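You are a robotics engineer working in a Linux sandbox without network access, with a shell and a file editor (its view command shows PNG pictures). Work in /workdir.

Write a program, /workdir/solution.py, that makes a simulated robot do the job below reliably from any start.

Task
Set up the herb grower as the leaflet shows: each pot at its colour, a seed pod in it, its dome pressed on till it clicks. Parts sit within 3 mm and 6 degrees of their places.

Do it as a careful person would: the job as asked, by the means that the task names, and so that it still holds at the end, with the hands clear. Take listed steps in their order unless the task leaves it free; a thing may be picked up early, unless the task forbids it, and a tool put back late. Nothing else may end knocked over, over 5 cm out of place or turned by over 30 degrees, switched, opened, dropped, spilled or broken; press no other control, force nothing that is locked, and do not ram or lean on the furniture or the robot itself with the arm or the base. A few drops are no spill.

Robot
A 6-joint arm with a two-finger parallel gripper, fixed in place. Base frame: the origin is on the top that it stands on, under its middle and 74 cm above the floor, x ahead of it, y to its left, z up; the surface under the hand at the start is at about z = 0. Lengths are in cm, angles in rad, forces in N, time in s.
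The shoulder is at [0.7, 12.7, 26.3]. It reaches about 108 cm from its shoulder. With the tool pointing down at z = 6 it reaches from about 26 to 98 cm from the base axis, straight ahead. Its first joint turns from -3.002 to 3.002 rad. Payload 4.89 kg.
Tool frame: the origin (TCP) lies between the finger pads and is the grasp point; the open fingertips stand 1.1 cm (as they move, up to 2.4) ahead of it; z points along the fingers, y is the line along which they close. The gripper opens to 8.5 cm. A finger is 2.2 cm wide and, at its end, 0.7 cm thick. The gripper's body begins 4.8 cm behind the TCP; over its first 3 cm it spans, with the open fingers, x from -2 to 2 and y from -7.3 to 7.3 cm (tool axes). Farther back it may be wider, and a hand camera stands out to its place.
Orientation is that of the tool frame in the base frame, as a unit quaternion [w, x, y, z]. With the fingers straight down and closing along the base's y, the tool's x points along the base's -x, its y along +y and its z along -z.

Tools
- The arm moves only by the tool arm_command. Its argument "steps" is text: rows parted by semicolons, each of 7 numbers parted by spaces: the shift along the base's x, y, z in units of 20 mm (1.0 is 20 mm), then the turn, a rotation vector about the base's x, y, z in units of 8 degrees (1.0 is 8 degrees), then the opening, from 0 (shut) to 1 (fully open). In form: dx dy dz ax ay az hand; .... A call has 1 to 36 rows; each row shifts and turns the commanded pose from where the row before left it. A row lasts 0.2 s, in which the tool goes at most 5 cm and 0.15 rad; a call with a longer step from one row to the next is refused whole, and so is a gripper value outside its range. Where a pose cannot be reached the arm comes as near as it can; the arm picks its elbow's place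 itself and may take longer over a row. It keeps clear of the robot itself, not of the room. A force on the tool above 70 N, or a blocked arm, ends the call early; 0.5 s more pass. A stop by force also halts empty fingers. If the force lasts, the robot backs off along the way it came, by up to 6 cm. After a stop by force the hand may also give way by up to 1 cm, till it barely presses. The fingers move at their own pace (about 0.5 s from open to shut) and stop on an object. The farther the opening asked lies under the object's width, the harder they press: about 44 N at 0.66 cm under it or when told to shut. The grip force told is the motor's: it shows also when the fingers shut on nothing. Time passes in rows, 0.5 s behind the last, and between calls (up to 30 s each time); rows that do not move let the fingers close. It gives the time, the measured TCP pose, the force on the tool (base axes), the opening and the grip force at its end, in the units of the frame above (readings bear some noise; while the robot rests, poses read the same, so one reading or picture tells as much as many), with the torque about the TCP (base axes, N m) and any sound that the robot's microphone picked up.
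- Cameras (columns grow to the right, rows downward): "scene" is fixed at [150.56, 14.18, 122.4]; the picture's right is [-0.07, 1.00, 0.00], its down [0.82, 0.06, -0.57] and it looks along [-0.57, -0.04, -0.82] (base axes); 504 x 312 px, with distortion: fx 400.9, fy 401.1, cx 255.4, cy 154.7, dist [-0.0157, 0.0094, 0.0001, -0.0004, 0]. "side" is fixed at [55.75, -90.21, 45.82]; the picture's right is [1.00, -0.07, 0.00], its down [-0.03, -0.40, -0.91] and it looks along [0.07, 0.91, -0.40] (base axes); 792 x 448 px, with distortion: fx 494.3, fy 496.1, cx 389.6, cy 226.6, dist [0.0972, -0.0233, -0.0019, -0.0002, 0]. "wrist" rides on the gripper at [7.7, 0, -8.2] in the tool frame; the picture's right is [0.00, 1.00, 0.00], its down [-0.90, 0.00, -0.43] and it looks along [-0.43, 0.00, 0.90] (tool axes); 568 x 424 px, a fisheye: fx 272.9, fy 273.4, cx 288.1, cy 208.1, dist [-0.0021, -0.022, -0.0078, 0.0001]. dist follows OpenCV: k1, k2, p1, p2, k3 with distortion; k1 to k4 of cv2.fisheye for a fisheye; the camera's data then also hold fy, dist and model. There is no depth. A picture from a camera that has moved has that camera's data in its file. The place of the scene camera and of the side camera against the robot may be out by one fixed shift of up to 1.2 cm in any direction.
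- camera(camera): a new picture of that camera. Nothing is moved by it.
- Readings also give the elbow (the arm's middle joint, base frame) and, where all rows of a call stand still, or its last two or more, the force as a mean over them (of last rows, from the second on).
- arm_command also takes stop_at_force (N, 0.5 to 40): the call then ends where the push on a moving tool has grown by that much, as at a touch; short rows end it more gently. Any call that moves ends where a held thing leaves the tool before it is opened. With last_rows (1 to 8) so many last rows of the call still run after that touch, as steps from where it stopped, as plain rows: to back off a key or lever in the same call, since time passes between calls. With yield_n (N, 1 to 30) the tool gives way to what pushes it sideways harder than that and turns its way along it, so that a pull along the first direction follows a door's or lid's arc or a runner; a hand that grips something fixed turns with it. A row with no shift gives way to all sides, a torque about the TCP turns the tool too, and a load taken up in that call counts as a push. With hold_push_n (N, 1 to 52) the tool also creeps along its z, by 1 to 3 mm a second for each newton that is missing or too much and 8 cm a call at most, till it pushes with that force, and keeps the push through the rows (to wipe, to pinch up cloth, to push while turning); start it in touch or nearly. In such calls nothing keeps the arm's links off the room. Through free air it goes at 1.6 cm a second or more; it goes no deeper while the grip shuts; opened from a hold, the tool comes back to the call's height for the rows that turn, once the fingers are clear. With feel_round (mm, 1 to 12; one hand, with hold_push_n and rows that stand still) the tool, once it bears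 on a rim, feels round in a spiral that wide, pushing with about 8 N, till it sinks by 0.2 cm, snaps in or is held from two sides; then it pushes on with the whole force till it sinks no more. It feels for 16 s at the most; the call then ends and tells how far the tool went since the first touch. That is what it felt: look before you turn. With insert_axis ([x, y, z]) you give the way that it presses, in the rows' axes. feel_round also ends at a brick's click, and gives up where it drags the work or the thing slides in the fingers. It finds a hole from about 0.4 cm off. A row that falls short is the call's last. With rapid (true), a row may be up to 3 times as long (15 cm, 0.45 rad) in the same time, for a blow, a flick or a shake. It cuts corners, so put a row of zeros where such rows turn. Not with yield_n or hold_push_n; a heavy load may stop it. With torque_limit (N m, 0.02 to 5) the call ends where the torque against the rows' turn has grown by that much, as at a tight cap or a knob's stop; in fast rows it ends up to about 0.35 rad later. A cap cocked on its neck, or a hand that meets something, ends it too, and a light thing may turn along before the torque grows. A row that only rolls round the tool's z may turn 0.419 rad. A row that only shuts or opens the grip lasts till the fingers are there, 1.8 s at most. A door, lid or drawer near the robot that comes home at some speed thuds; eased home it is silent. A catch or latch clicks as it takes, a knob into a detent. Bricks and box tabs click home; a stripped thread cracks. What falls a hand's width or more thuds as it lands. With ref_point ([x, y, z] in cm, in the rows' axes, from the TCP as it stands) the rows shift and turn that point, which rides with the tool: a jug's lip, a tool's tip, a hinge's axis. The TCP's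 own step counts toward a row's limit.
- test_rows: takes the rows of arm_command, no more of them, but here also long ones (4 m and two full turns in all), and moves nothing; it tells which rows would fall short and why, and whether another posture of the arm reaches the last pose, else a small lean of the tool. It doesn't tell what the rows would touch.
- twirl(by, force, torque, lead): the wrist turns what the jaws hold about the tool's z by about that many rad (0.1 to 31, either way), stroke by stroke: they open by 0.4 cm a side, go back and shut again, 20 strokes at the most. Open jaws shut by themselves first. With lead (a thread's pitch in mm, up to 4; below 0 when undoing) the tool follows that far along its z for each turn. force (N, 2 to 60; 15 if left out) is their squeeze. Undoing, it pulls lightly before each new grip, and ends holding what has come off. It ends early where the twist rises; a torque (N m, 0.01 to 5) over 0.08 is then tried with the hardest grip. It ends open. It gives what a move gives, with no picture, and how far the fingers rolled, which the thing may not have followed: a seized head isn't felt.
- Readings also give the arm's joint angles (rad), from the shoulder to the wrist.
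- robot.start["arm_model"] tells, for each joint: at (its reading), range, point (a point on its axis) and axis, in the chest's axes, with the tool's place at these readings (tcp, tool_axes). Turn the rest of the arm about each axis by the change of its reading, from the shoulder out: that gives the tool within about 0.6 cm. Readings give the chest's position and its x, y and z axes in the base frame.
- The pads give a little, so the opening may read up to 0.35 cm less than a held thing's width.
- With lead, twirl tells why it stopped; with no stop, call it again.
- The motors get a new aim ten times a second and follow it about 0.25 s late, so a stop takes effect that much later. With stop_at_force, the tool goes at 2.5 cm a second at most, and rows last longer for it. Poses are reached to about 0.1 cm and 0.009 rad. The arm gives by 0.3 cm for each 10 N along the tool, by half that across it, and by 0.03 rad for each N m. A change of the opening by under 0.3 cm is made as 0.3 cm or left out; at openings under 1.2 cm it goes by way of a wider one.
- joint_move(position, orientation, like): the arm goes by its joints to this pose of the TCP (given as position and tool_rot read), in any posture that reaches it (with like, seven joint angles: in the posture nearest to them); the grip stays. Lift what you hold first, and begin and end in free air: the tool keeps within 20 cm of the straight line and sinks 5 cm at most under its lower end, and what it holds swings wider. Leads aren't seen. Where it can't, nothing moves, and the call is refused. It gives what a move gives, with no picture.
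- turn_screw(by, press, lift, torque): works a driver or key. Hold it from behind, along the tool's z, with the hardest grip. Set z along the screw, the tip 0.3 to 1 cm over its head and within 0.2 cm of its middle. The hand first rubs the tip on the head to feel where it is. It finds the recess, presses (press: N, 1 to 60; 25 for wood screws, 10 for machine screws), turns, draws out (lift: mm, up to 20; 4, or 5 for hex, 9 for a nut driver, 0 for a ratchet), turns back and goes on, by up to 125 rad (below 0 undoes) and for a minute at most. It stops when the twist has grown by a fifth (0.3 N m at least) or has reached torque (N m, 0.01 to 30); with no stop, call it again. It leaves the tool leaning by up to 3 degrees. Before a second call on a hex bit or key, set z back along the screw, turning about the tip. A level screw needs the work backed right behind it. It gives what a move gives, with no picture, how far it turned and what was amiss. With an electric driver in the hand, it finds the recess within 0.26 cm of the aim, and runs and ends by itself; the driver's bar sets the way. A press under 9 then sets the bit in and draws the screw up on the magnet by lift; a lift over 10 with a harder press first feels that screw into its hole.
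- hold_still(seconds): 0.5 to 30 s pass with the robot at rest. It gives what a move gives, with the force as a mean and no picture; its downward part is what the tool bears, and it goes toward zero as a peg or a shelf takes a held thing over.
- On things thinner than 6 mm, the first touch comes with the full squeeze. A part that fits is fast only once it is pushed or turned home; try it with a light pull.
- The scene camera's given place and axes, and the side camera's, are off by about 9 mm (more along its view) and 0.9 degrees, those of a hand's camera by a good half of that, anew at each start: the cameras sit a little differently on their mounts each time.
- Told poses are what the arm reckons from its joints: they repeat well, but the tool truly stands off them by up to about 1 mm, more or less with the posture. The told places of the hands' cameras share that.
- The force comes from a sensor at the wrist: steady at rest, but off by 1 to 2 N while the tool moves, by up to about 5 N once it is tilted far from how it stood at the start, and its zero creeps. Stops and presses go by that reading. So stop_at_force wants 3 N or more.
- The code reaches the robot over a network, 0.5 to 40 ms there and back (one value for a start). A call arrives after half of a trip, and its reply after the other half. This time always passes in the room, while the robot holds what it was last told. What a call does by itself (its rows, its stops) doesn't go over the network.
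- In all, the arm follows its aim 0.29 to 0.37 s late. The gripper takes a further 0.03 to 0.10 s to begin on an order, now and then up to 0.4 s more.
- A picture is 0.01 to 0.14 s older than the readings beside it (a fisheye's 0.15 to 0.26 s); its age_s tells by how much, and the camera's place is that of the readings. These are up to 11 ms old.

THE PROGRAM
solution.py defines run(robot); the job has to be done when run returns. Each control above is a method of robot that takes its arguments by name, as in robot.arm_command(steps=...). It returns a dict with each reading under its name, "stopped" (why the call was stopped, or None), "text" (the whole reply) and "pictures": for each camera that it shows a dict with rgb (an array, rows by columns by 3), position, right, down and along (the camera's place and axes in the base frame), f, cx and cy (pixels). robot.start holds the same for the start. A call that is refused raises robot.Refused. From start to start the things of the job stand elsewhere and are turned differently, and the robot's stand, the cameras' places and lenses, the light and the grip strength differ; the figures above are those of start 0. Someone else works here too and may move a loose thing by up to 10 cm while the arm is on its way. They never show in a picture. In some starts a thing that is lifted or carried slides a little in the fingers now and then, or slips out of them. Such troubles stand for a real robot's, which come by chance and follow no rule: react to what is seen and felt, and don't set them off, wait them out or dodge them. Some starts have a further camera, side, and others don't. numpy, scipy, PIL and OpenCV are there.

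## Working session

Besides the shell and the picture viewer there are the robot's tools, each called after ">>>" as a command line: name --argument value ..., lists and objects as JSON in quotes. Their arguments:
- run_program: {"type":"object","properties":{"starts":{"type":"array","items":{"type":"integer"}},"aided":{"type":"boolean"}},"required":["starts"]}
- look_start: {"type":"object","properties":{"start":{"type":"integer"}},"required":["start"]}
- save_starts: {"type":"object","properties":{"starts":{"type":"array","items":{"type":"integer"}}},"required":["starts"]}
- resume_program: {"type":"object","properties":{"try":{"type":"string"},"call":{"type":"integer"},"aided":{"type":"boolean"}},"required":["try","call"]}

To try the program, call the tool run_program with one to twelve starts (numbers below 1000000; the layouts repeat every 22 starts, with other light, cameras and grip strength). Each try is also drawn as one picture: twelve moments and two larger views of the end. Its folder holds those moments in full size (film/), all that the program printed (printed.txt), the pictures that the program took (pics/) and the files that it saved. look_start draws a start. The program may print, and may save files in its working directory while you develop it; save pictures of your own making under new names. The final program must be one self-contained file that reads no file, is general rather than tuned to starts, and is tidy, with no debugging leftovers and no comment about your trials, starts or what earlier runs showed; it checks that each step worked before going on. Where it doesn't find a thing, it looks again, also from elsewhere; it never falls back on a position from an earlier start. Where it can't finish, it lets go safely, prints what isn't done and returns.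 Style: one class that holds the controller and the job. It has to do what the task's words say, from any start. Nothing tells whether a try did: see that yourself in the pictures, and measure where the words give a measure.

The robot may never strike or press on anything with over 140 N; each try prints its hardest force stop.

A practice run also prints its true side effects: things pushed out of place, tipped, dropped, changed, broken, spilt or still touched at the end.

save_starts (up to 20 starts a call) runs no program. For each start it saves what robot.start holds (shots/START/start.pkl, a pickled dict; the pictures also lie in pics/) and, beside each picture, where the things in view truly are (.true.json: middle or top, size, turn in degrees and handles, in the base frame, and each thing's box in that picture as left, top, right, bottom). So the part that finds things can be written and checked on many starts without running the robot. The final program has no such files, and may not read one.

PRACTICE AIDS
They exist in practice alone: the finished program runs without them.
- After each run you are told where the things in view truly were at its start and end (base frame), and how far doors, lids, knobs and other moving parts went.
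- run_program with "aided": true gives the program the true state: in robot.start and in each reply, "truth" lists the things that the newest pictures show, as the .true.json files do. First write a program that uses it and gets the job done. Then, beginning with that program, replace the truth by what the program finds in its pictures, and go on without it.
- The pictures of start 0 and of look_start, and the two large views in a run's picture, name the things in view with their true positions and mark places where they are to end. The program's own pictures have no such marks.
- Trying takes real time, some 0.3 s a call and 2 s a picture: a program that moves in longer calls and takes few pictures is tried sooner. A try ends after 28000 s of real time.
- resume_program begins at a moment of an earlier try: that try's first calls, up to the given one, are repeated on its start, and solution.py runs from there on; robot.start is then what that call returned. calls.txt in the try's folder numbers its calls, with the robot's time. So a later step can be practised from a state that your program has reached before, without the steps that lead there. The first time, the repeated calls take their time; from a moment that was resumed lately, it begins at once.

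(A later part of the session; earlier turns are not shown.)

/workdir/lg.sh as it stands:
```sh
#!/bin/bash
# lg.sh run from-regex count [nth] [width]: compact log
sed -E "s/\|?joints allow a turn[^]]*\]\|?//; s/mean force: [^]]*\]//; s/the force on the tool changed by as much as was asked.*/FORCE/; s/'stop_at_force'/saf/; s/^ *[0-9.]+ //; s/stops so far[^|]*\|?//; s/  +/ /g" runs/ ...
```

```bash
cd /workdir && cat src/a_geometry.py src/b_parts.py
```

```text
"""Sets up the herb grower: deck, gauge, pots by their labels, pods, domes, post and lamp.

The hand camera surveys the table, and models of the kit's parts are fitted to the edges in its pictures. Each part is
measured again just before it is taken, and once more in the hand above its seat. It is lowered under a force limit and
then checked in its seat. A part that has been moved or has slipped is looked for and taken anew.
"""
from types import SimpleNamespace as Record

import cv2
import numpy as np
from numpy.linalg import inv as inverse
from scipy.linalg import block_diag
from scipy.optimize import linear_sum_assignment
from scipy.spatial.distance import cdist
from scipy.spatial.transform import Rotation

# ---------------------------------------------------------------- geometry (cm, rad)

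X, Y, Z = np.eye(3)


def unit(v):
    v = np.asarray(v, float)
    return v / (np.linalg.norm(v, axis=-1, keepdims=True) + 1e-12)


def turn(vector):
    return cv2.Rodrigues(np.asarray(vector, float))[0]


def turn_vector(matrix):
    return Rotation.from_matrix(matrix).as_rotvec()


def pose(position=(0, 0, 0), rotation=None):
    matrix = np.eye(4)
    matrix[:3, 3] = position
    if rotation is not None:
        matrix[:3, :3] = rotation
    return matrix


def apply(frame, points):
    return np.asarray(points, float) @ frame[:3, :3].T + frame[:3, 3]


def shifted(frame, offset):
    return pose(frame[:3, 3] + offset, frame[:3, :3])


def backed(tool, length):
    return shifted(tool, -length * tool[:3, 2])


def swung(frame, pivot, vector):
    """This pose, turned about a point."""
    return pose(pivot, turn(vector)) @ pose(-pivot) @ frame


def axes(z_axis, x_hint):
    """The rotation with this z axis whose x axis lies nearest to the hint."""
    z_axis = unit(z_axis)
    x_axis = unit(x_hint - z_axis * np.dot(x_hint, z_axis))
    return np.column_stack([x_axis, np.cross(z_axis, x_axis), z_axis])


def heading(angle):
    return np.array([np.cos(angle), np.sin(angle), 0.0])


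def bearing(vector):
    return np.arctan2(vector[1], vector[0])


def angle_between(a, b):
    return np.arctan2(np.linalg.norm(np.cross(a, b)), np.dot(a, b))


def distance(a, b):
    """Shift and turn between two poses."""
    return np.linalg.norm(a[:3, 3] - b[:3, 3]), np.linalg.norm(turn_vector(a[:3, :3] @ b[:3, :3].T))


def grid(*ranges):
    return np.stack(np.meshgrid(*ranges, indexing="ij"), -1).reshape(-1, len(ranges))


# ---------------------------------------------------------------- shapes

def rectangle(half_x, half_y, x=0.0, y=0.0, radius=0.0):
    corners = np.array([(1, 1), (-1, 1), (-1, -1), (1, -1)], float)
    if not radius:
        return corners * (half_x, half_y) + (x, y)
    arcs = [corner * (half_x - radius, half_y - radius) + radius * heading((k + part) * np.pi / 2)[:2]
            for k, corner in enumerate(corners) for part in np.linspace(0, 1, 4)]
    return np.array(arcs) + (x, y)


def keyed_rectangle(half_x, half_y, cut, y=0.0):
    corners = rectangle(half_x, half_y, 0, y)
    return np.vstack([corners[0] - (0, cut), corners[0] - (cut, 0), corners[1:]])


def circle(radius, x=0.0, y=0.0, count=36):
    angles = np.arange(count) * 2 * np.pi / count
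    return np.column_stack([x + radius * np.cos(angles), y + radius * np.sin(angles)])


def plane_field(outline, holes=(), cell=0.04):
    """Signed distance to a polygon with holes, as a function of two coordinate arrays."""
    low, high = outline.min(0) - 0.5, outline.max(0) + 0.5
    mask = np.zeros(tuple(np.ceil((high - low) / cell).astype(int)[::-1] + 1), np.uint8)
    for polygon, value in [(outline, 1)] + [(hole, 0) for hole in holes]:
        cv2.fillPoly(mask, [np.round((polygon - low) / cell * 16).astype(np.int32)], value, shift=4)
    table = cell * (cv2.distanceTransform(1 - mask, cv2.DIST_L2, 5)
                    - np.maximum(cv2.distanceTransform(mask, cv2.DIST_L2, 5) - 1, 0))

    def field(u, v):
        near_u, near_v = np.clip(u, low[0], high[0]), np.clip(v, low[1], high[1])
        rows, columns = ((near_v - low[1]) / cell + 0.5).astype(int), ((near_u - low[0]) / cell + 0.5).astype(int)
        return table[rows, columns] + np.hypot(u - near_u, v - near_v)
    return field


def prism(outline, bottom, top, holes=(), cell=0.04):
    flat = plane_field(outline, holes, cell)

    def field(points):
        across = flat(points[..., 0], points[..., 1])
        along = np.abs(points[..., 2] - (bottom + top) / 2) - (top - bottom) / 2
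        return np.minimum(np.maximum(across, along), 0) + np.hypot(np.maximum(across, 0), np.maximum(along, 0))
    return field


def line(start, end, step=0.4):
    """Samples of a straight edge: rows of point and tangent."""
    start, end = np.asarray(start, float), np.asarray(end, float)
    count = max(1, int(round(np.linalg.norm(end - start) / step)))
    points = start + np.outer((np.arange(count) + 0.5) / count, end - start)
    return np.hstack([points, np.tile(unit(end - start), (count, 1))])


def loop(outline, z, step=0.4):
    return np.vstack([line((*a, z), (*b, z), step) for a, b in zip(outline, np.roll(outline, -1, 0))])


def ring(radius, z, count):
    spokes = np.column_stack([circle(1, count=count), np.zeros(count)])
    return np.hstack([spokes * radius + Z * z, np.cross(Z, spokes)])


def uprights(outline, bottom, top, step=0.4):
    return np.vstack([line((*corner, bottom), (*corner, top), step) for corner in outline])


def block_edges(outline, bottom, top, step=0.4):
    return [loop(outline, bottom, step), loop(outline, top, step), uprights(outline, bottom, top, step)]


def solid(fields, edges, **more):
    """A shape made of prisms, with the edges that it shows."""
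    edges = np.vstack(edges)
    return Record(field=lambda points: np.minimum.reduce([field(points) for field in fields]),
                  edges=lambda eye: edges, skin=edges[::3, :3], round=False,
                  reach=np.linalg.norm(edges[:, :3], axis=1).max(), **more)


def lathed(profile, marks=(), count=40, **more):
    """A shape turned about z from a profile of (radius, height); marks are rings painted on it."""
    profile = np.array(profile, float)
    flat = plane_field(np.vstack([profile, profile[::-1] * (-1, 1)]), cell=0.02)
    along = unit(np.diff(profile, axis=0))
    normals = np.column_stack([along[:, 1], -along[:, 0]])
    sharp = np.sum(along[1:] * along[:-1], axis=1) < 0.8
    spokes, rings = ring(1, 0, count)[:, :3], [ring(*joint, count) for joint in profile[1:-1]]

    def edges(eye):
        facing = (normals[:, :1] * (spokes @ eye - profile[:-1, :1]) + normals[:, 1:] * (eye[2] - profile[:-1, 1:])) > 0
        found = [ring(*mark, count // 2) for mark in marks]
        for k, joint in enumerate(rings):
            found.append(joint[(facing[k] | facing[k + 1]) if sharp[k] else (facing[k] != facing[k + 1])])
        for (r0, z0), (r1, z1), normal in zip(profile[:-1], profile[1:], normals):
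            if normal[0] > 0.05:
                cosine = (r0 - normal[1] / normal[0] * (eye[2] - z0)) / (np.hypot(*eye[:2]) + 1e-9)
                for side in (-1, 1) if abs(cosine) < 1 else ():
                    spoke = heading(bearing(eye) + side * np.arccos(cosine))
                    found.append(line(spoke * r0 + Z * z0, spoke * r1 + Z * z1, 0.25))
        return np.vstack(found)

    skin = np.vstack([joint[::3, :3] for joint in rings])
    return Record(field=lambda points: flat(np.hypot(points[..., 0], points[..., 1]), points[..., 2]),
                  edges=edges, skin=skin, round=True, reach=np.linalg.norm(skin, axis=1).max(), **more)


def excerpt(shape, point, radius):
    """A shape with only those of its edges that lie near a point."""
    def edges(eye):
        every = shape.edges(eye)
        return every[np.linalg.norm(every[:, :3] - point, axis=1) < radius]
    return Record(**{**vars(shape), "edges": edges})


def centre_of(shape, frame):
    return apply(frame, (shape.skin.min(0) + shape.skin.max(0)) / 2)


def lowest(shape, frame):
    return apply(frame, shape.skin)[:, 2].min()


def highest(shape, frame):
    return apply(frame, shape.skin)[:, 2].max()



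# ---------------------------------------------------------------- the hand

FULL_GAP = 8.5


def fingertip(gap):
    """How far the fingertips stand ahead of the TCP at this opening."""
    return np.sqrt(5.7 ** 2 - (gap / 2 - 0.5) ** 2) - 3.25


def hand_balls(gap):
    """Balls (centre, radius) that cover the hand and its camera, in the tool's axes."""
    half, tip = gap / 2, fingertip(gap)
    finger = [(x, half + 0.35, tip - back, 0.35) for x in (-0.8, 0, 0.8) for back in (0.3, 1, 1.8, 2.6, 3.4)]
    finger += [(x, half + 0.85, tip - back, 0.5) for x in (-0.35, 0.35) for back in (1.3, 2.2, 3.1)]
    finger += [(x, half + out, tip - back, 1.1) for x in (-0.8, 0.8) for out, back in ((1.2, 4.7), (2.1, 5.6))]
    finger += [(x, y, -6.3, 1.4) for x in (-0.6, 0.6) for y in (1, 2.8, 4.2 + 0.2 * gap)]
    body = [(0, 0, -11, 3.9), (0, 0, -14.5, 3.9), (0, 0, -19, 4.3), (0, 0, -24, 5.5), (-4.3, 0, -9, 1.8)]
    camera = [(8.5, -1.5, -10, 2.6), (8.5, 1.5, -10, 2.6), (5, 0, -12, 2.2)]
    return np.vstack([finger, np.array(finger) * (1, -1, 1, 1), body, camera])


def stand_shape():
    """The plate and the column that the arm is mounted on."""
    plate = rectangle(25, 17, -10, -4)
    return solid([prism(plate, 0, 10.6, cell=0.2), prism(circle(8.5, 6), 0, 34, cell=0.2)],
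                 block_edges(plate, 0, 10.6, 2))


# ---------------------------------------------------------------- the kit and what else stands on the table

DECK_HOLES = [(-10.5 + 6 * k, 0.8) for k in range(4)]
GAUGE_HOLE = (12.2, -0.8)
LABEL_ROW = -2.9
SOCKET, SOCKET_DEPTH = (0.0, 4.6), 3.5
LAMP_CAP, CAP_DEPTH = (0.0, 3.1), 3.0
POST_LENGTH, DOME_HEIGHT = 20.0, 3.4
MAT_TOP, RAIL_TOP = 0.8, 1.6
FLOORS = (0.0, MAT_TOP, RAIL_TOP, 7.0)
PERCHES = (3.2, 7.0, 8.6)  # a part may fall on the lamp or into a hole, on the base or the deck, or on a pot


def base_shape():
    wall, socket = rectangle(15, 6.5, radius=0.8), rectangle(0.83, 0.83, *SOCKET)
    recess, tank = keyed_rectangle(14.2, 4.2, 1.6, -1.5), rectangle(13.7, 3.7, 0, -1.5)
    return solid([prism(wall, 0, 1), prism(wall, 0, 6.2, [tank, socket]), prism(wall, 0, 7, [recess, socket])],
                 [loop(wall, 7), loop(wall, 0), loop(recess, 7), loop(recess, 6.2), loop(tank, 6.2), loop(tank, 1),
                  loop(socket, 7, 0.2)])


def deck_shape():
    board = keyed_rectangle(14.1, 4.1, 1.55)
    holes = [circle(2.0, *centre) for centre in DECK_HOLES] + [circle(0.75, *GAUGE_HOLE, count=16)]
    labels = [rectangle(2.4, 0.9, x, LABEL_ROW) for x, _ in DECK_HOLES]
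    return solid([prism(board, 0, 0.8, holes)],
                 [loop(board, 0)] + [loop(outline, 0.8) for outline in [board] + holes + labels])


def lamp_shape():
    bar, cap = rectangle(12.47, 2.17, 0, -2.2, 0.4), rectangle(1.38, 1.38, *LAMP_CAP)
    neck = [line((side * 1.05, 0, 1.4), (side * 1.05, 1.6, 1.4)) for side in (-1, 1)]
    return solid([prism(bar, 0.25, 1.2), prism(bar * (0.98, 0.9) - (0, 0.22), 0, 1.4), prism(cap, 0, 3.6),
                  prism(rectangle(1.05, 2, 0, 1), 0.1, 1.4)],
                 [loop(bar, 1.2), loop(bar, 0.25)] + block_edges(cap, 0, 3.6, 0.2) + neck)


def post_shape():
    section = rectangle(0.8, 0.8)
    return solid([prism(section, 0, POST_LENGTH)],
                 [loop(section, 0, 0.15), loop(section, POST_LENGTH, 0.15), uprights(section, 0, POST_LENGTH)])


def dome_shape():
    """The dome is clear, so only its shoulder and its rim count as edges."""
    shape = lathed([(0, 0), (2.43, 0), (2.43, 0.15), (2.3, 0.3), (2.22, 2.25), (2.14, 2.8), (1.2, 3.2),
                    (0.3, DOME_HEIGHT), (0, DOME_HEIGHT)])
    edges = np.vstack([ring(2.14, 2.8, 40), ring(2.43, 0.1, 40), ring(2.07, 0, 40)])
    shape.edges = lambda eye: edges
    return shape


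def leaflet_shape():
    wedge = prism(np.array([(0, 0), (18.7, 0), (14.5, 27), (0, 0.5)]), -21, 21, cell=0.1)
    corners = np.array([(-21, 0, 0.5), (21, 0, 0.5), (21, 14.5, 27), (-21, 14.5, 27)])
    panel = [line(a, b, 0.8) for a, b in zip(corners, np.roll(corners, -1, 0))]
    return solid([lambda points: wedge(points[..., [1, 2, 0]])],
                 panel + [line((x, 0, 0.3), (x, 18.7, 0.3), 0.8) for x in (-21, 21)])


def resting(shape, tilt, level, period=2 * np.pi, floors=(0.4,)):
    """A way to lie on the table: it is looked for by its edges at this level above any of the floors."""
    rotation = turn(Y * np.radians(tilt))
    frame = pose(-Z * (shape.skin @ rotation[2]).min(), rotation)
    return Record(shape=shape, pose=frame, level=level, period=period, floors=floors)


def grip(height, lean, width, slack, squeeze, bite=0.0, corner=0.0, at=(0, 0), turned=0.0, drop=0.0, rolls=(0,),
         cost=0.0):
    """A way to hold a thing, from its top and leaning by so many degrees about the line of closing.

    The point at this height lies bite behind the fingertips, and corner tells how far towards the pads' lower corner.
    The thing is let go drop above its seat. The closing fingers may roll it by any of rolls."""
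    lean = np.radians(lean)
    rotation = turn(Z * turned) @ turn(Y * lean) @ np.diag([-1.0, 1, -1])
    pad = (-1.1 * corner * np.sign(lean), 0, fingertip(width) - bite)
    rise = 0 if bite else 1.1 * (1 - corner) * abs(np.sin(lean))
    return Record(pose=pose((*at, height + rise) - rotation @ pad, rotation), width=width, shut=width - squeeze,
                  opening=min(width + slack, FULL_GAP), drop=drop, rolls=rolls, cost=cost, lean=lean)


def end_grip(length):
    """A way to take a thing that lies along a wall: by its two ends."""
    hold = grip(0, 0, length, 1.6, 0.35, bite=0.6, cost=2)
    hold.pose = pose(length / 2 * Z, turn(X * np.pi / 2)) @ hold.pose
    return hold


def spins(count):
    return [pose(rotation=turn(Z * 2 * np.pi * k / count)) for k in range(count)]


def both_ways(*leans):
    return sorted({side * lean for lean in leans for side in (-1, 1)})


def kind(name, shape, tint, tolerance, rests, count=1, depth=0.0, grips=(), moving_grips=(), margin=0.0, twins=1):
    """A kind of thing on the table.

    Tint is its colour against the table's: logarithms of red and blue over green, and of the brightness. Depth is how
    far it goes in from the rim of its seat. Moving grips serve only to lay it down elsewhere. It looks the same in so
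    many twin poses about its z."""
    return Record(name=name, shape=shape, tint=np.array(tint), tolerance=np.array(tolerance), rests=rests, count=count,
                  depth=depth, grips=list(grips), moving_grips=list(moving_grips), margin=margin,
                  twins=spins(24 if shape.round else twins))


def pot_kind(colour, tint):
    profile = [(0, 0), (1.517, 0), (1.965, 3.58), (2.45, 3.58), (2.45, 3.86), (2.03, 3.86), (2.03, 5.2), (0, 5.2)]
    shape = lathed(profile, marks=[(1.78, 5.2)])
    rests = [resting(shape, 0, 4.8, 0), resting(shape, 75.4, 2.2), resting(shape, 180, 5.2, 0)]
    grips = [grip(4.0, lean, 4.06, 2.0, 0.35, corner=min(1, abs(lean) / 35), drop=0.4)
             for lean in both_ways(0, 15, 30, 40, 50)]
    moving = [grip(height, lean, width, slack, 0.4, bite=0.4, cost=cost)
              for lean in both_ways(50, 75, 100, 125, 140, 165)
              for height, width, slack, cost in ((1.8, 3.7, 2.0, 0), (1.0, 3.5, 0.9, 1))]
    return kind(colour + " pot", shape, tint, (0.2, 0.25, 0.9), rests, 1, 3.58, grips, moving + [end_grip(5.2)])


def pod_kind():
    shape = lathed([(0, 0), (1.165, 0), (1.66, 5.4), (0, 5.4)], marks=[(0.37, 5.4)])
    rests = [resting(shape, 0, 5.4, 0), resting(shape, 84.8, 1.5), resting(shape, 180, 5.4, 0)]
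    grips = [grip(3.9, lean, 3.25, 2.0, 0.35, corner=min(1, abs(lean) / 35), drop=1.3) for lean in both_ways(0, 15, 30)]
    grips += [grip(3.0, lean, 3.25, 2.0, 0.35, corner=0.1, drop=2.2, cost=0.5) for lean in both_ways(45, 55)]
    moving = [grip(3.0, lean, 3.05, 2.0, 0.35, bite=0.5 - abs(np.cos(np.radians(lean))))
              for lean in both_ways(70, 90, 110, 135)]
    return kind("pod", shape, (0.1, -0.04, -0.5), (0.04, 0.08, 0.4), rests, 4, 4.8, grips, moving + [end_grip(5.4)])


def dome_kind():
    shape = dome_shape()
    grips = [grip(0.9, lean, 4.52, 1.8, 0.35, corner=min(1, abs(lean) / 35)) for lean in both_ways(0, 15, 30)]
    moving = [grip(0.7, lean, 4.6, 1.8, 0.35, bite=0.3 - 1.1 * abs(np.cos(np.radians(lean))) * (abs(lean) > 150))
              for lean in both_ways(60, 90, 128, 135, 142, 160, 180)]
    return kind("dome", shape, (-0.19, 0.16, 0.32), (0.035, 0.06, 0.17),
                [resting(shape, 0, 1.2, 0), resting(shape, 180, 3.3, 0)], 4, 1.3, grips, moving)


def gauge_kind():
    head = [(0.7, 4.95), (1.1, 4.95), (1.1, 5.47), (0.7, 5.47), (0.7, 9.2), (0, 9.2)]
    shape = lathed([(0, 0), (0.7, 0)] + head, count=24)
    in_cup = lathed([(0, 0), (1.27, 0), (1.27, 1.9), (0.7, 1.9)] + head, count=24)
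    grips = [grip(6.2, lean, 1.4, 2.6, 0.35, corner=min(0.7, abs(lean) / 50)) for lean in both_ways(0, 15, 30, 40, 50)]
    moving = [grip(height, lean, 1.4, slack, 0.35, bite=0.5 - 1.1 * abs(np.cos(np.radians(lean))), cost=cost + extra)
              for height, cost in ((3.3, 0), (6.9, 0.3), (1.0, 1), (8.4, 1)) for slack, extra in ((2.4, 0), (1.0, 1))
              for lean in both_ways(45, 65, 90, 115, 135)]
    return kind("gauge", shape, (-0.11, 0.15, 0.2), (0.1, 0.1, 0.3),
                [resting(in_cup, 0, 5.3, 0, (MAT_TOP,)), resting(shape, 85.4, 1.0)], 1, 4.95, grips, moving)


def deck_kind():
    """The deck is held by the web between two of its holes."""
    shape = deck_shape()
    grips = [grip(height, lean, 2.66, 2.6, 0.8, at=(x, 0.8), turned=side * np.pi / 2,
                  cost=abs(x + 1.5) / 3 + abs(lean) / 10 + 3 * height)
             for x in (-1.5, 4.5, -7.5) for side in (-1, 1) for lean in both_ways(0, 12, 24) for height in (-0.3, 0.15)]
    return kind("deck", shape, (-0.04, -0.1, 0.2), (0.1, 0.1, 0.25),
                [resting(shape, 0, 0.8, floors=(RAIL_TOP, 0.3))], 1, 0.8, grips)


def post_kind():
    """The post is fitted with the hand aslant and the camera below, where it sees the foot and the socket."""
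    shape = post_shape()
    grips = [grip(10, -45, 1.6, 2.0, 0.9, bite=-0.15), grip(12, -52, 1.6, 2.0, 0.9, bite=-0.1, cost=0.3)]
    moving = [grip(height, lean, 1.6, slack, 0.9, bite=bite - 1.1 * abs(np.cos(np.radians(lean))),
                   rolls=both_ways(0, 0.15, 0.3, 0.45), cost=abs(height - 10) / 12 + cost)
              for height in (1.8, 5.5, 8, 10, 14, 18.2) for lean in both_ways(55, 70, 90, 110, 120, 135)
              for bite, slack, cost in ((0.62, 2.0, 0), (0.1, 1.2, 2))]
    return kind("post", shape, (-0.12, 0.14, 0.25), (0.08, 0.1, 0.2),
                [resting(shape, 90, 1.4, np.pi, (RAIL_TOP, 0.3))], 1, SOCKET_DEPTH, grips, moving, twins=4)


def lamp_kind():
    """The lamp is held by its cap, at best with one finger above the neck: so its weight cannot swing it."""
    shape = lamp_shape()
    grips = [grip(2.6, lean, 2.76, 1.6, 0.9, bite=1.05 - abs(lean) / 60, at=LAMP_CAP, turned=turned)
             for turned in (0, np.pi) for lean in both_ways(0, 12, 24, 36)]
    grips += [grip(2.2, lean, 2.76, 2.0, 0.9, bite=1.3, at=LAMP_CAP, turned=side * np.pi / 2, cost=2 + side / 2)
              for side in (-1, 1) for lean in both_ways(0, 12, 24, 36, 48)]
    return kind("lamp", shape, (-0.2, 0.2, 0.5), (0.08, 0.1, 0.2),
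                [resting(shape, 0, 1.2, floors=(RAIL_TOP, 0.3))], 1, CAP_DEPTH, grips)


def kit():
    """All that is looked for on the table, the large things first."""
    base, leaflet = base_shape(), leaflet_shape()
    kinds = [kind("base", base, (-0.41, 0.11, 0.1), (0.14, 0.1, 0.6), [resting(base, 0, 7, floors=(0,))]), deck_kind(),
             kind("leaflet", leaflet, (-0.15, 0.15, 0.3), (0.1, 0.1, 0.35), [resting(leaflet, 0, 0.4, floors=(0,))],
                  margin=1.0),
             lamp_kind(), post_kind(), pot_kind("green", (-0.66, -0.39, -0.5)), pot_kind("purple", (0.28, 0.76, -0.3)),
             pot_kind("yellow", (0.04, -0.62, -0.3)), pot_kind("red", (0.7, 0.04, -0.5)), pod_kind(), dome_kind(),
             gauge_kind()]
    return {item.name: item for item in kinds}
```

```bash
cd /workdir && cat src/e_arm.py src/f_seeing.py
```

```text
# ---------------------------------------------------------------- the controller and the job

SURVEY = ((28, 30, 0.2), (28, -15, 0.2), (28, -60, 0.2), (48, -52, 0.25), (48, -24, 0.25), (48, 4, 0.25),
          (48, 32, 0.25), (72, 30, 0.45), (72, 8, 0.45), (72, -14, 0.45))  # camera: radius, azimuth (degrees), pitch
SWINGS = (0, -11, 11)  # degrees by which further surveys are turned
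AROUND = (0, 1.2, -1.2, 0.7, -0.7, 1.7, -1.7, 0.35, -0.35)  # directions to look from, turned from the radial one
PROBES = [np.zeros(3)] * 3 + [0.06 * np.sqrt(k + 1) * heading(2.4 * k) for k in range(14)]  # a spiral round a seat
SLIDES = (0, 0.4, 0.8, 1.3, 1.8, 2.3, 2.8)  # how far a part may have slid down between the fingers
LET_GO = 0.8  # how much wider than a part the fingers open to leave it
REACH = 109  # how far from the first joint a part can still be taken
NUDGED = 10  # how far someone else may have moved a loose part
TRIES = 8  # how often a part is taken up before the job is given up


class Gardener:
    """Sets up the herb grower in the leaflet's order, with the hand camera as its eye."""

    def __init__(self, robot):
        self.robot = robot
        self.opening = FULL_GAP
        self.mount = np.eye(4)
        self.kinds = kit()
        self.stand = obstacle("stand", stand_shape(), pose(), 0.5)
        self.things, self.stock, self.built, self.overview, self.shunned = [], [], [], [], []
        self.base = self.table = self.outline = self.held = self.post_axis = None
        self.clicked = False
        self.read(robot.start)
        self.learn_arm(robot.start)

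    # ------------------------------------------------------------ the arm's geometry

    def learn_arm(self, start):
        model = start["arm_model"]
        points, spins = np.array(model["point"]), np.array(model["axis"])
        side = spins[1]
        in_plane = points - np.outer(points @ side, side)
        self.shoulder = points[0] + start["chest position"]
        self.upper_arm = np.linalg.norm(in_plane[3] - in_plane[1])
        self.forearm = np.linalg.norm(in_plane[4] - in_plane[3])
        self.side_step = (points[5] - points[0]) @ side
        self.wrist_step = (points[5] - points[6]) @ spins[5]
        self.hand_length = (model["tcp"] - points[5]) @ spins[6]
        self.limits = np.delete(np.array(model["range"]), 2, 0) + (0.06, -0.06)
        self.limits[2, 0], self.limits[4], self.limits[5] = 0.2, (0.35, np.pi - 0.35), (-3, 3)
        self.camera_in_tool = inverse(self.tool) @ told_pose(start["pictures"]["wrist"])

    def joints(self, frame):
        """The joint angles for a tool pose in the elbow-up posture, or None if it is out of reach."""
        x_axis, z_axis = frame[:3, 0], frame[:3, 2]
        wrist = frame[:3, 3] - self.hand_length * z_axis - self.shoulder
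        spread = np.hypot(wrist[0], wrist[1])
        if spread < self.side_step + 4:
            return None
        pan = bearing(wrist) - np.arcsin(self.side_step / spread)
        out, side = heading(pan), heading(pan + np.pi / 2)
        slope = np.arctan2(-z_axis[2], z_axis @ out)
        link = np.sin(slope) * out + np.cos(slope) * Z
        bend = wrist - self.wrist_step * link
        radius, height = bend @ out, bend[2]
        cosine = (radius ** 2 + height ** 2 - self.upper_arm ** 2 - self.forearm ** 2) / (
            2 * self.upper_arm * self.forearm)
        if abs(cosine) > 1:
            return None
        elbow = np.arccos(cosine)
        lift = np.arctan2(radius, height) - np.arctan2(self.forearm * np.sin(elbow),
                                                       self.upper_arm + self.forearm * cosine)
        angles = np.array([pan, lift, elbow, lift + elbow + np.pi / 2 - slope, np.arccos(np.clip(z_axis @ side, -1, 1)),
                           np.arctan2(frame[:3, 1] @ link, -x_axis @ link)])
        return angles if np.all((angles > self.limits[:, 0]) & (angles < self.limits[:, 1])) else None

    def forward(self, angles):
        """The tool pose for these joint angles, and balls (centre, radius) that cover the forearm and the wrist."""
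        pan, lift, elbow, pitch, swing, roll = angles
        out, side = heading(pan), heading(pan + np.pi / 2)
        slope = lift + elbow + np.pi / 2 - pitch
        upper, lower, link = (np.sin(a) * out + np.cos(a) * Z for a in (lift, lift + elbow, slope))
        z_axis = np.sin(swing) * np.cross(side, link) + np.cos(swing) * side
        x_axis = -np.cos(roll) * link - np.sin(roll) * np.cross(z_axis, link)
        end = self.shoulder + self.upper_arm * upper + self.forearm * lower
        bend = end + self.side_step * side
        tcp = bend + self.wrist_step * link + self.hand_length * z_axis
        centres = [end - 20 * lower, end - 10 * lower, end, (end + bend) / 2, bend, bend + self.wrist_step * link / 2]
        return (pose(tcp, np.column_stack([x_axis, np.cross(z_axis, x_axis), z_axis])),
                np.column_stack([centres, np.full(len(centres), 5.5)]))

    def clearance(self, frames, balls, but=(), floor=MAT_TOP):
        """How near the hand (these balls) and the arm come to anything at these tool poses; -inf if out of reach.
        The fingers may come as low as floor."""
        postures = [self.joints(frame) for frame in frames]
        if any(angles is None for angles in postures):
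            return -np.inf
        hand = np.vstack([np.column_stack([apply(frame, balls[:, :3]), balls[:, 3]]) for frame in frames])
        whole = np.vstack([hand] + [self.forward(angles)[1] for angles in postures])
        least = min(5.0, np.min(whole[:, 2] - whole[:, 3] - np.where(whole[:, 3] < 1.2, floor, MAT_TOP)))
        for other in [self.stand] + without(self.things, but):
            near = hand if other is self.stand else whole
            near = near[np.linalg.norm(near[:, :3] - other.pose[:3, 3], axis=1) - near[:, 3] < other.shape.reach + 5]
            if len(near):
                gaps = other.shape.field(apply(inverse(other.pose), near[:, :3])) - near[:, 3]
                least = min(least, gaps.min() - other.kind.margin)
        return least

    def strain(self, frame):
        """How awkward a tool pose is for the arm."""
        angles = self.joints(frame)
        return (angle_between(frame[:3, 2], -Z) + 0.08 * angles[5] ** 2 + 4 * max(0, 0.6 - angles[2])
                + 3 * max(0, angles[2] - 2.55) + 2 * max(0, abs(angles[4] - np.pi / 2) - 0.8))

    def carried(self):
        """Balls that cover the hand and what it holds, with room for that to slide."""
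        balls = hand_balls(max(self.gap, self.opening))
        if self.held:
            skin = apply(self.held.in_hand, self.held.shape.skin)
            balls = np.vstack([balls, np.column_stack([skin, np.full(len(skin), 1.5)])])
        return balls

    # ------------------------------------------------------------ moving

    def read(self, reply):
        w, x, y, z = reply["tool_rot"]
        self.tool = pose(reply["position"], Rotation.from_quat([x, y, z, w]).as_matrix())
        self.gap, self.squeeze = reply["finger_gap"], reply["gripper_force"]
        sounds = " ".join(words for words in reply.get("text", "").splitlines() if words.startswith("heard"))
        self.clicked = self.clicked or "snap" in sounds or "click" in sounds

    def rows(self, path, pace):
        """Rows that lead from where the tool stands through these poses; pace is the longest step on each leg."""
        rows, last = [], self.tool
        for frame, step in zip(path, np.broadcast_to(pace, len(path))):
            shift, spin = frame[:3, 3] - last[:3, 3], turn_vector(frame[:3, :3] @ last[:3, :3].T)
            count = int(max(np.linalg.norm(shift) / step, np.linalg.norm(spin) / (0.035 * step)) + 0.999) or 1
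            numbers = [*(shift / 2 / count), *(np.degrees(spin) / 8 / count), self.opening / FULL_GAP]
            rows += [" ".join(f"{number:.5f}" for number in numbers)] * count
            last = frame
        return rows

    def follow(self, path, pace=4.0, **options):
        """Pass through these poses. Returns why the move was stopped, or None."""
        rows = self.rows(path, pace)
        for first in range(0, len(rows), 36):
            reply = self.robot.arm_command(steps=";".join(rows[first:first + 36]), **options)
            self.read(reply)
            if reply["stopped"]:
                return reply["stopped"]
        return None

    def hover(self, goal):
        """Come down on a pose nearby. The arm ignores tiny steps, so each correction ends in a short stroke."""
        for _ in range(3):
            if self.follow([shifted(goal, 0.5 * Z), goal], (0.5, 0.17), stop_at_force=6):
                return
            if np.linalg.norm((self.tool - goal)[:2, 3]) < 0.03 and distance(self.tool, goal)[1] < 0.005:
                return

    def set_fingers(self, opening):
        self.opening = float(np.clip(opening, 0, FULL_GAP))
        self.follow([self.tool] * 2)

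    def sweep(self, start, end):
        """Tool poses on the way from one pose to another when all joints turn evenly."""
        first, last = self.joints(start), self.joints(end)
        if first is None or last is None:
            return [end]
        fine = [self.forward(first + part * (last - first))[0] for part in np.linspace(0, 1, 7)]
        length = max(np.max(np.array(distance(a, b)) / (3.9, 0.135)) for a, b in zip(fine, fine[1:]))
        parts = np.linspace(0, 1, int(6 * length) + 2)[1:-1]
        return [self.forward(first + part * (last - first))[0] for part in parts] + [end]

    def raised(self, frame, balls, height):
        """This pose, lifted till nothing of the hand is lower than height, and drawn in where that is out of reach."""
        bottom = np.min(apply(frame, balls[:, :3])[:, 2] - balls[:, 3])
        lifted = shifted(frame, Z * max(0, height - bottom))
        inwards = unit((self.shoulder - frame[:3, 3]) * (1, 1, 0))
        for step in (0, 2, 4, 6, 9, 12, 16, -3, -6, -10):
            if self.joints(shifted(lifted, step * inwards)) is not None:
                return shifted(lifted, step * inwards)
        return lifted

    def route(self, goal):
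        """The lowest way up, across and down to the goal that keeps clear of everything, or None."""
        balls, but = self.carried(), [self.held]
        ends = [self.clearance([end], balls, but) for end in (self.tool, goal)]
        if ends[1] == -np.inf:
            return None
        shift, spin = distance(self.tool, goal)
        if shift < 5 and spin < 0.3 and self.clearance(self.sweep(self.tool, goal), balls, but) > min(*ends, 2) - 0.3:
            return [goal]
        ways = []
        for height in range(12, 42, 3):
            top, over = self.raised(self.tool, balls, height), self.raised(goal, balls, height)
            legs = [self.sweep(self.tool, top), self.sweep(top, over), self.sweep(over, goal)]
            needs = (min(ends[0], 2) - 0.3, 2, min(ends[1], 2) - 0.3)
            lack = max(need - self.clearance(leg, balls, but) for leg, need in zip(legs, needs))
            ways.append((lack, [frame for leg in legs for frame in leg]))
            if lack <= 0:
                break
        lack, way = min(ways, key=lambda entry: entry[0])
        if lack > 1.2:
            return None
        return self.lowered(way, balls) if self.held else way

    def lowered(self, way, balls):
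        """The same way as low as the things below it allow, so that a part that slips has not far to fall."""
        loose = [self.base] + [part for part in without(self.things, self.built + [self.held]) if part.kind.grips]
        frames, heights = [self.tool] + way, []
        for frame in frames:
            hand = apply(frame, balls[:, :3])
            low = hand[hand[:, 2] < hand[:, 2].min() + 6, :2]
            level = max([2] + [highest(part.shape, part.pose) for part in loose
                               if cdist(low, apply(part.pose, part.shape.skin)[:, :2]).min() < NUDGED + 2])
            spare, sink = np.min(hand[:, 2] - balls[:, 3]) - level, 0
            while sink + 1 <= spare and self.clearance([shifted(frame, -(sink + 1) * Z)], balls, [self.held]) > 1.2:
                sink += 1
            heights.append(frame[2, 3] - sink)
        heights[0], heights[-1] = self.tool[2, 3], way[-1][2, 3]
        progress = np.cumsum([0] + [np.linalg.norm((a - b)[:2, 3]) for a, b in zip(frames, way)])
        slopes = np.max(np.array(heights) - np.abs(progress[:, None] - progress), 1)
        frames = [shifted(frame, min(0, height - frame[2, 3]) * Z) for frame, height in zip(frames, slopes)]
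        return [frame for last, frame in zip(frames, frames[1:-1]) if max(distance(last, frame)) > 0.02] + way[-1:]

    def travel(self, goal):
        """Go to a pose through free air, and tell whether the tool got there."""
        way = self.route(goal)
        return way is not None and not self.follow(way, 2.5 if self.held else 4.0) and distance(self.tool, goal)[0] < 1

    # ------------------------------------------------------------ looking

    def camera_pose(self, point, direction, pitch, reach, dip=0.0):
        """The tool pose that shows a point from this far, along direction and pitch away from plumb, and by the angle
        dip above the middle of the picture."""
        along = np.sin(pitch) * heading(direction) - np.cos(pitch) * Z
        eye = pose(point - reach * along, axes(along, heading(direction + np.pi / 2)) @ turn(-dip * X))
        return eye @ inverse(self.camera_in_tool @ self.mount)

    def picture(self):
        self.read(self.robot.hold_still(seconds=0.5))
        return make_view(self.robot.camera(camera="wrist")["pictures"]["wrist"], self.tool, self.gap, self.mount)

    def survey(self, swing=0):
        """Pictures of the whole table from high above everything on it; swing (degrees) shifts them all."""
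        if not self.held:
            self.opening = FULL_GAP
        self.follow([self.raised(self.tool, self.carried(), 35)])
        views = []
        for radius, azimuth, pitch in SURVEY:
            direction = np.radians(azimuth + swing)
            eye = self.shoulder * (1, 1, 0) + radius * heading(direction) + 44 * Z
            goal = self.raised(self.camera_pose(eye, direction, pitch, 0), self.carried(), 28)
            self.follow(self.sweep(self.tool, goal))
            views.append(self.picture())
        return views

    def look_at(self, point, turns, pitch, reach, count=1, dip=0.0):
        """Pictures of a point from the first of these directions (from the radial one) that the arm can take."""
        views = []
        for spin in turns:
            for lean in (pitch, pitch + 0.25, pitch + 0.5):
                goal = self.camera_pose(point, bearing(point - self.shoulder) + spin, lean, reach, dip)
                if len(views) < count and self.clearance([goal], self.carried(), [self.held]) > 2 and self.travel(goal):
                    views.append(self.picture())
                    break
        return views

    def known(self, name):
        return [part for part in self.things if part.kind.name == name]

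    def add(self, name, views):
        """Look in the views for the things of a kind that are missing, and tell whether all are known now."""
        item = self.kinds[name]
        missing = item.count - len(self.known(name))
        if missing:
            views = [unexplained(view, self.things) for view in views]
            for part in find(item, views, self.table, WORKSPACE, self.things, missing)[:missing]:
                if part.score > 0.36:
                    self.note_down(part)
        return len(self.known(name)) == item.count

    def note_down(self, part):
        """Of the post's two ends, the one that first lay nearer to the arm is its foot."""
        self.things.append(part)
        if part.kind.name == "post":
            if self.post_axis is None:
                self.post_axis = centre_of(part.shape, part.pose) - self.shoulder
            if part.pose[:3, 2] @ self.post_axis < 0:
                part.pose = part.pose @ pose(POST_LENGTH * Z, turn(X * np.pi))

    def learn_camera(self):
        """Find the base and the deck, and learn from them how the hand camera truly sits."""
        for swing in SWINGS:
            self.things, views = [], self.survey(swing)
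            self.table = table_tint(views)
            if self.add("base", views) and self.add("deck", views):
                self.add("leaflet", views)
                self.base = self.things[0]
                middle = apply(self.base.pose, 7 * Z)
                for turns, pitch in (((1.7, 1.3, 2.1), 0.55), ((0, 0.4, -0.4), 0.15), ((-1.7, -1.3, -2.1), 0.55)):
                    views += self.look_at(middle, turns, pitch, 32)
                self.things, self.built = self.things[:2], [self.base]
                self.mount = calibrate(views, self.things, self.mount)
                return views
        raise RuntimeError("the base and the deck were not found")

    def take_stock(self):
        """Find everything on the table."""
        views = self.overview = self.learn_camera()
        self.add("leaflet", views)
        self.things += heaps(views, self.table, self.things)
        if not all([self.add(name, views) for name in self.kinds]):
            views = self.survey(SWINGS[1])
            for name in self.kinds:
                self.add(name, views)
        self.stock = [Record(**vars(part)) for part in self.things]
        feet = np.vstack([apply(part.pose, part.shape.skin) for part in self.things])
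        self.outline = cv2.convexHull(np.float32(feet[feet[:, 2] < 3, :2]))[:, 0]

    def read_labels(self):
        """The kind of pot that the label at each of the deck's holes asks for."""
        deck, = self.known("deck")
        pots = [item for item in self.kinds.values() if item.name.endswith(" pot")]
        white = self.kinds["post"].tint
        labels = np.array([label_tint(self.overview, deck, x) - self.table - white for x, _ in DECK_HOLES])
        kinship = unit(labels[:, :2]) @ unit([(item.tint - white)[:2] for item in pots]).T
        return [pots[k].name for k in linear_sum_assignment(kinship, maximize=True)[1]]

    def spot(self, name, views, last=None):
        """Look in the views for a part that may lie anywhere, or round the point where it was last. Check the likely
        places from near by, and tell whether it was found."""
        item, scene = self.kinds[name], (self.table, self.things)
        views = [unexplained(view, self.things) for view in views]
        region = WORKSPACE if last is None else [(middle - 30, middle + 30) for middle in last[:2]]
        rough = find(item, views, self.table, region, self.things, perches=PERCHES)
        if last is not None and item.shape.reach > 12:
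            rough = distinct(rough + [match(item, item.shape, guess, views, *scene)
                                      for guess in leaning_guesses(item, views, self.table, last)])
        rough = [part for part in rough if np.hypot(*(centre_of(part.shape, part.pose) - self.shoulder)[:2]) < REACH]
        for part in distinct(settle(part, views, *scene) for part in rough[:4]):
            if part.score > 0.27:
                middle = centre_of(part.shape, part.pose)
                close = self.look_at(middle, AROUND, 0.45, 20 + part.shape.reach, count=3)
                close = [unexplained(view, self.things) for view in close] + best_views(views, middle, 3 - len(close))
                self.note("rough", part, part.score)
                part = settle(part, close, *scene)
                self.note("close", part, part.score, part.terms)
                if part.score > 0.36:
                    self.note_down(part)
                    return True
        return False

    def search(self, name, last=None):
        """Look for a missing part round the point where it was last, then all over the table."""
        if last is not None:
            views = self.look_at(last * (1, 1, 0), AROUND, 0.3, 38, count=3)
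            if views and self.spot(name, views, last):
                return
        for swing in SWINGS:
            if self.spot(name, self.survey(swing)):
                return

    def lose(self, part):
        """Forget where a part was, and look for it."""
        self.things = without(self.things, [part])
        if part.kind.name == "post":
            self.post_axis = part.pose[:3, 2]
        self.search(part.kind.name, centre_of(part.shape, part.pose))

    def track(self, part, views):
        """Measure a loose part again where it was last seen, and tell whether the newest view shows it there."""
        lean, others = 0.05 if part.shape.round else 0.008, without(self.things, [part])
        trials = rest_guesses(part, views[-1].eye[:3, 3])
        found = best_fit(part.shape, trials, views, (0.3, 0.3, 0.04, lean, lean, 0.05), others=others)
        if agreement(part.shape, found.pose, views[-1:], others) < 0.3:
            return False
        part.pose = found.pose
        return True

    def move_built(self, base_pose):
        level = pose(base_pose[:3, 3] * (1, 1, 0), axes(Z, base_pose[:3, 0]))
        change = level @ inverse(self.base.pose)
        for part in self.built:
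            part.pose = change @ part.pose

    def track_base(self, views):
        """Measure the base again, with all that is built on it, and tell whether it is still there."""
        found = fit(self.base.shape, self.base.pose, views, (0.3, 0.3, 0.01, 0.0005, 0.0005, 0.02), (3.1, 2, 1.3, 0.9),
                    without(self.things, [self.base]))
        self.note("base", found)
        if found.score > 0.3:
            self.move_built(found.pose)
        return found.score > 0.3

    def find_base(self):
        """Look past the held part for the base, which may have been moved."""
        middle, skin = apply(self.base.pose, 7 * Z), apply(self.held.in_hand, self.held.shape.skin)
        views = [masked(view, apply(view.tool, skin)) for dip in (0.6, 0.35)
                 for view in self.look_at(middle, AROUND, 0, 42, 3, dip)]
        region = [(centre - 32, centre + 32) for centre in middle[:2]]
        others = without(self.things, self.built + [self.held])
        matches = find(self.base.kind, views, self.table, region, others) if views else []
        self.note("find_base", matches)
        if matches and matches[0].score > 0.2:
            self.move_built(matches[0].pose)
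            self.track_base(views)

    def track_held(self, view, slides):
        """Measure how the held part sits between the fingers; it may have slid or swung in them."""
        part = self.held
        part.pose = self.tool @ part.in_hand
        pads = apply(self.tool, grid([-1, 0, 1], [0], fingertip(self.gap) - np.arange(3)))
        pivot, across, upward = pads[4], self.tool[:3, 1], self.tool[:3, :3] @ part.upward
        trials = [(shifted(swung(part.pose, pivot, swing * across), -slide * Z),
                   0.12 * bool(slide) + 0.18 * bool(swing))
                  for slide in slides for swing in (0, -0.1, 0.1, -0.25, 0.25)]
        trials[1:] = [trial for trial in trials[1:] if part.shape.field(apply(inverse(trial[0]), pads)).min() < 0]
        vertical, sideways = np.outer(upward, upward), np.outer(across, across)
        stiffness = block_diag(np.eye(3) / 0.15 ** 2 + vertical / 0.04 ** 2 + sideways / 0.08 ** 2,
                               (np.eye(3) - sideways) / 0.01 ** 2 + sideways / 0.03 ** 2)
        lever = np.eye(6)
        lever[:3, 3:] = np.cross(pivot - part.pose[:3, 3], np.eye(3))
        found = best_fit(part.shape, trials, [view], lever.T @ stiffness @ lever, (2.5, 1.8, 1.3, 0.9),
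                         without(self.things, [part]))
        self.note("held", found, part.pose)
        if found.score > 0.33:
            part.pose, part.in_hand = found.pose, inverse(self.tool) @ found.pose

    def track_seat(self, view, step):
        """The pose of a step's seat, from the edges of its support round the seat's rim; None if it is gone."""
        base_seen, support = self.track_base([view]), step.support
        shape = excerpt(support.shape, step.rim, step.extent)
        found = fit(shape, support.pose, [view], (0.07, 0.07, 0.005, 0.0005, 0.0005, 0.002), (1.5, 1, 0.8),
                    without(self.things, [support]))
        self.note("seat", found)
        if base_seen or found.score > 0.45:
            return (found.pose if found.score > 0.3 else support.pose) @ step.place
        return None
```

```bash
cd /workdir && ./lg.sh 024_start421 '>> install.*post' 70 1 200
```

```text
c400 >> install post base<49.88 2.13 0.00 tilt0.0 yaw148.2> (0.00,4.60,3.50)
c400 >> take plan(post<88.98 31.19 2.37 tilt90.0 yaw48.7> c-2.57 lean-110 <96.12 25.31 4.45 tilt159.9 yaw140.4>)
c401 . 20 [94.17 26.81 11.05] F [-0.20 0.30 -0.40] gap 3.60 0.10 
c403 track post<89.10 31.22 2.40 tilt90.0 yaw-36.6> (pic84) -> True TRUE[96.7, 24.9, 2.4] y51.0 t90 err[0.13 -0.02 0.00]
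c404 . 9 {saf: 5} [95.51 25.92 7.26] F [0.10 0.00 0.40] gap 3.60 0.10 
c406 track post<89.11 31.20 2.39 tilt89.9 yaw-38.0> (pic84,pic85) -> True TRUE[96.7, 24.9, 2.4] y51.0 t90 err[0.15 -0.04 0.00]
c407 . 10 {saf: 5} [96.18 25.34 4.48] F [0.60 0.40 0.20] gap 3.60 0.10 
c408 . 2 [96.18 25.35 4.47] F [0.70 0.50 0.10] gap 1.61 45.40 
c409 . 5 [96.16 25.35 8.50] F [0.50 -0.30 -0.90] gap 1.61 45.20 
c409 >> lay_down (R,R,R,R,..6)
c410 . 25 [69.84 9.41 5.80] F [0.60 0.20 0.10] gap 1.61 44.80 
c411 . 21 {saf: 4} [69.92 9.35 2.85] F [0.50 -0.30 0.70] gap 1.61 44.90 stopped in row 20: FORCE
c412 . 2 [69.93 9.35 2.85] F [0.30 -0.40 0.20] gap 2.48 0.00 
c413 . 4 [68.34 10.79 8.46] F [0.40 -0.10 -0.50] gap 2.48 0.10 
c413 >> lose post<63.43 15.84 0.77 tilt90.0 yaw47.3>
c413 >> search post [70.50 8.78 0.77]
c414 . 11 [65.53 7.85 26.56] F [0.00 0.00 0.10] gap 2.48 0.10 
c417 . 11 [69.56 3.79 26.60] F [0.10 0.00 0.30] gap 2.48 0.00 
c420 . 20 [67.82 13.11 26.52] F [0.50 -0.10 -0.10] gap 2.48 0.10 
c423 . 11 [60.88 7.34 28.25] F [0.60 -0.30 0.00] gap 2.48 0.10 
c426 . 11 [68.53 -0.74 28.18] F [0.30 0.30 -0.20] gap 2.48 0.00 
c429 . 20 [65.64 17.47 28.23] F [0.40 -0.20 -0.30] gap 2.48 0.00 
c431 note rough post<77.67 1.86 0.87 tilt89.9 yaw45.5> 0.82
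c431 note close post<77.62 1.86 0.88 tilt89.7 yaw45.9> 0.75 (0.75,0.61,0.11)
c431 spot post (pic86,pic87,pic88) -> True 
c431 search -> None 
c431 lose -> None 
c431 lay_down -> None 
c431 >> take plan(post<63.55 16.07 0.99 tilt90.3 yaw45.9> c-1.84 lean-90 <70.61 8.98 2.76 tilt179.2 yaw134.7>)
c432 . 8 [70.71 8.99 9.75] F [0.30 -0.30 0.70] gap 3.57 0.20 
c434 track post<63.48 15.87 0.80 tilt90.2 yaw77.8> (pic92) -> True TRUE[70.3, 8.9, 0.8] y45.0 t90 err[0.21 -0.14 -0.03]
c435 . 9 {saf: 5} [70.50 8.72 5.64] F [-0.20 -0.40 0.50] gap 3.57 0.10 
c437 track post<63.50 15.82 0.79 tilt90.1 yaw130.7> (pic92,pic93) -> True TRUE[70.3, 8.9, 0.8] y45.0 t90 err[0.26 -0.16 -0.03]
c438 . 11 {saf: 5} [70.57 8.74 2.55] F [0.40 -0.20 0.60] gap 3.57 0.10 
c439 . 2 [70.57 8.74 2.55] F [0.20 -0.10 0.40] gap 1.61 45.60 
c440 . 5 [70.56 8.73 6.51] F [0.40 0.10 -0.50] gap 1.61 45.30 
c440 >> lay_down (R,R,R,R,..6)
c441 . 1 [70.42 8.90 5.62] F [0.20 -0.40 -0.20] gap 1.61 45.60 
c442 . 22 {saf: 4} [70.44 8.78 2.55] F [0.10 -0.10 1.10] gap 1.61 46.10 stopped in row 20: FORCE
c443 . 2 [70.44 8.78 2.54] F [0.20 -0.20 0.40] gap 2.48 0.00 
c444 . 4 [70.44 8.79 8.58] F [0.50 0.40 -0.50] gap 2.48 0.20 
c444 >> lose post<63.36 15.86 0.80 tilt90.2 yaw-175.9>
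c444 >> search post [70.43 8.78 0.77]
c445 . 10 [65.41 7.86 26.49] F [0.60 0.10 0.10] gap 2.48 0.00 
c448 . 11 [69.49 3.72 26.58] F [0.20 0.30 0.20] gap 2.48 0.10 
c451 . 20 [67.82 13.09 26.51] F [0.40 -0.30 0.10] gap 2.48 0.10 
c454 . 11 [60.67 7.41 28.18] F [0.20 -0.20 0.80] gap 2.48 0.10 
c457 . 11 [68.51 -0.70 28.23] F [-0.10 0.30 0.10] gap 2.48 0.30 
c460 . 20 [65.50 17.57 28.25] F [0.30 -0.80 -0.10] gap 2.48 0.10 
c462 note rough post<63.42 16.07 0.88 tilt90.0 yaw-134.9> 0.82
c462 note close post<77.55 1.97 0.89 tilt89.9 yaw45.2> 0.78 (0.78,0.66,0.12)
c462 spot post (pic94,pic95,pic96) -> True 
c462 search -> None 
c462 lose -> None 
c462 lay_down -> None 
c462 >> take plan(post<63.44 16.15 0.94 tilt90.1 yaw45.2> c-1.79 lean-90 <70.47 9.03 2.74 tilt178.7 yaw134.8>)
c463 . 8 [70.34 8.83 9.79] F [0.00 -0.30 0.20] gap 3.57 0.00 
c465 track post<63.37 15.96 0.80 tilt90.1 yaw65.4> (pic100) -> True TRUE[70.2, 8.9, 0.8] y45.0 t90 err[0.22 -0.03 -0.02]
c466 . 9 {saf: 5} [70.37 8.83 5.58] F [-0.20 -0.60 0.00] gap 3.57 0.00 
c468 track post<63.37 15.90 0.79 tilt90.1 yaw142.6> (pic100,pic101) -> True TRUE[70.2, 8.9, 0.8] y45.0 t90 err[0.25 -0.06 -0.03]
c469 . 11 {saf: 5} [70.53 8.84 2.51] F [0.10 0.00 0.40] gap 3.57 0.10 
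c470 . 2 [70.52 8.84 2.51] F [0.20 -0.60 0.40] gap 1.61 45.60 
c471 . 5 [70.47 8.83 6.53] F [0.20 -0.20 -1.10] gap 1.61 45.40 
c471 >> lay_down (R,R,R,R,..6)
c472 . 1 [70.43 8.84 5.58] F [0.20 -0.40 -0.40] gap 1.61 45.70 
c473 . 22 {saf: 4} [70.44 8.73 2.50] F [0.30 -0.50 1.10] gap 1.61 45.60 stopped in row 21: FORCE
c474 . 2 [70.43 8.73 2.49] F [0.00 -0.30 0.60] gap 2.48 0.10 
c475 . 4 [70.48 8.73 8.50] F [-0.30 -0.20 -0.10] gap 2.48 0.00 
c475 >> lose post<63.30 15.81 0.79 tilt90.2 yaw-175.8>
c475 >> search post [70.40 8.77 0.76]
```

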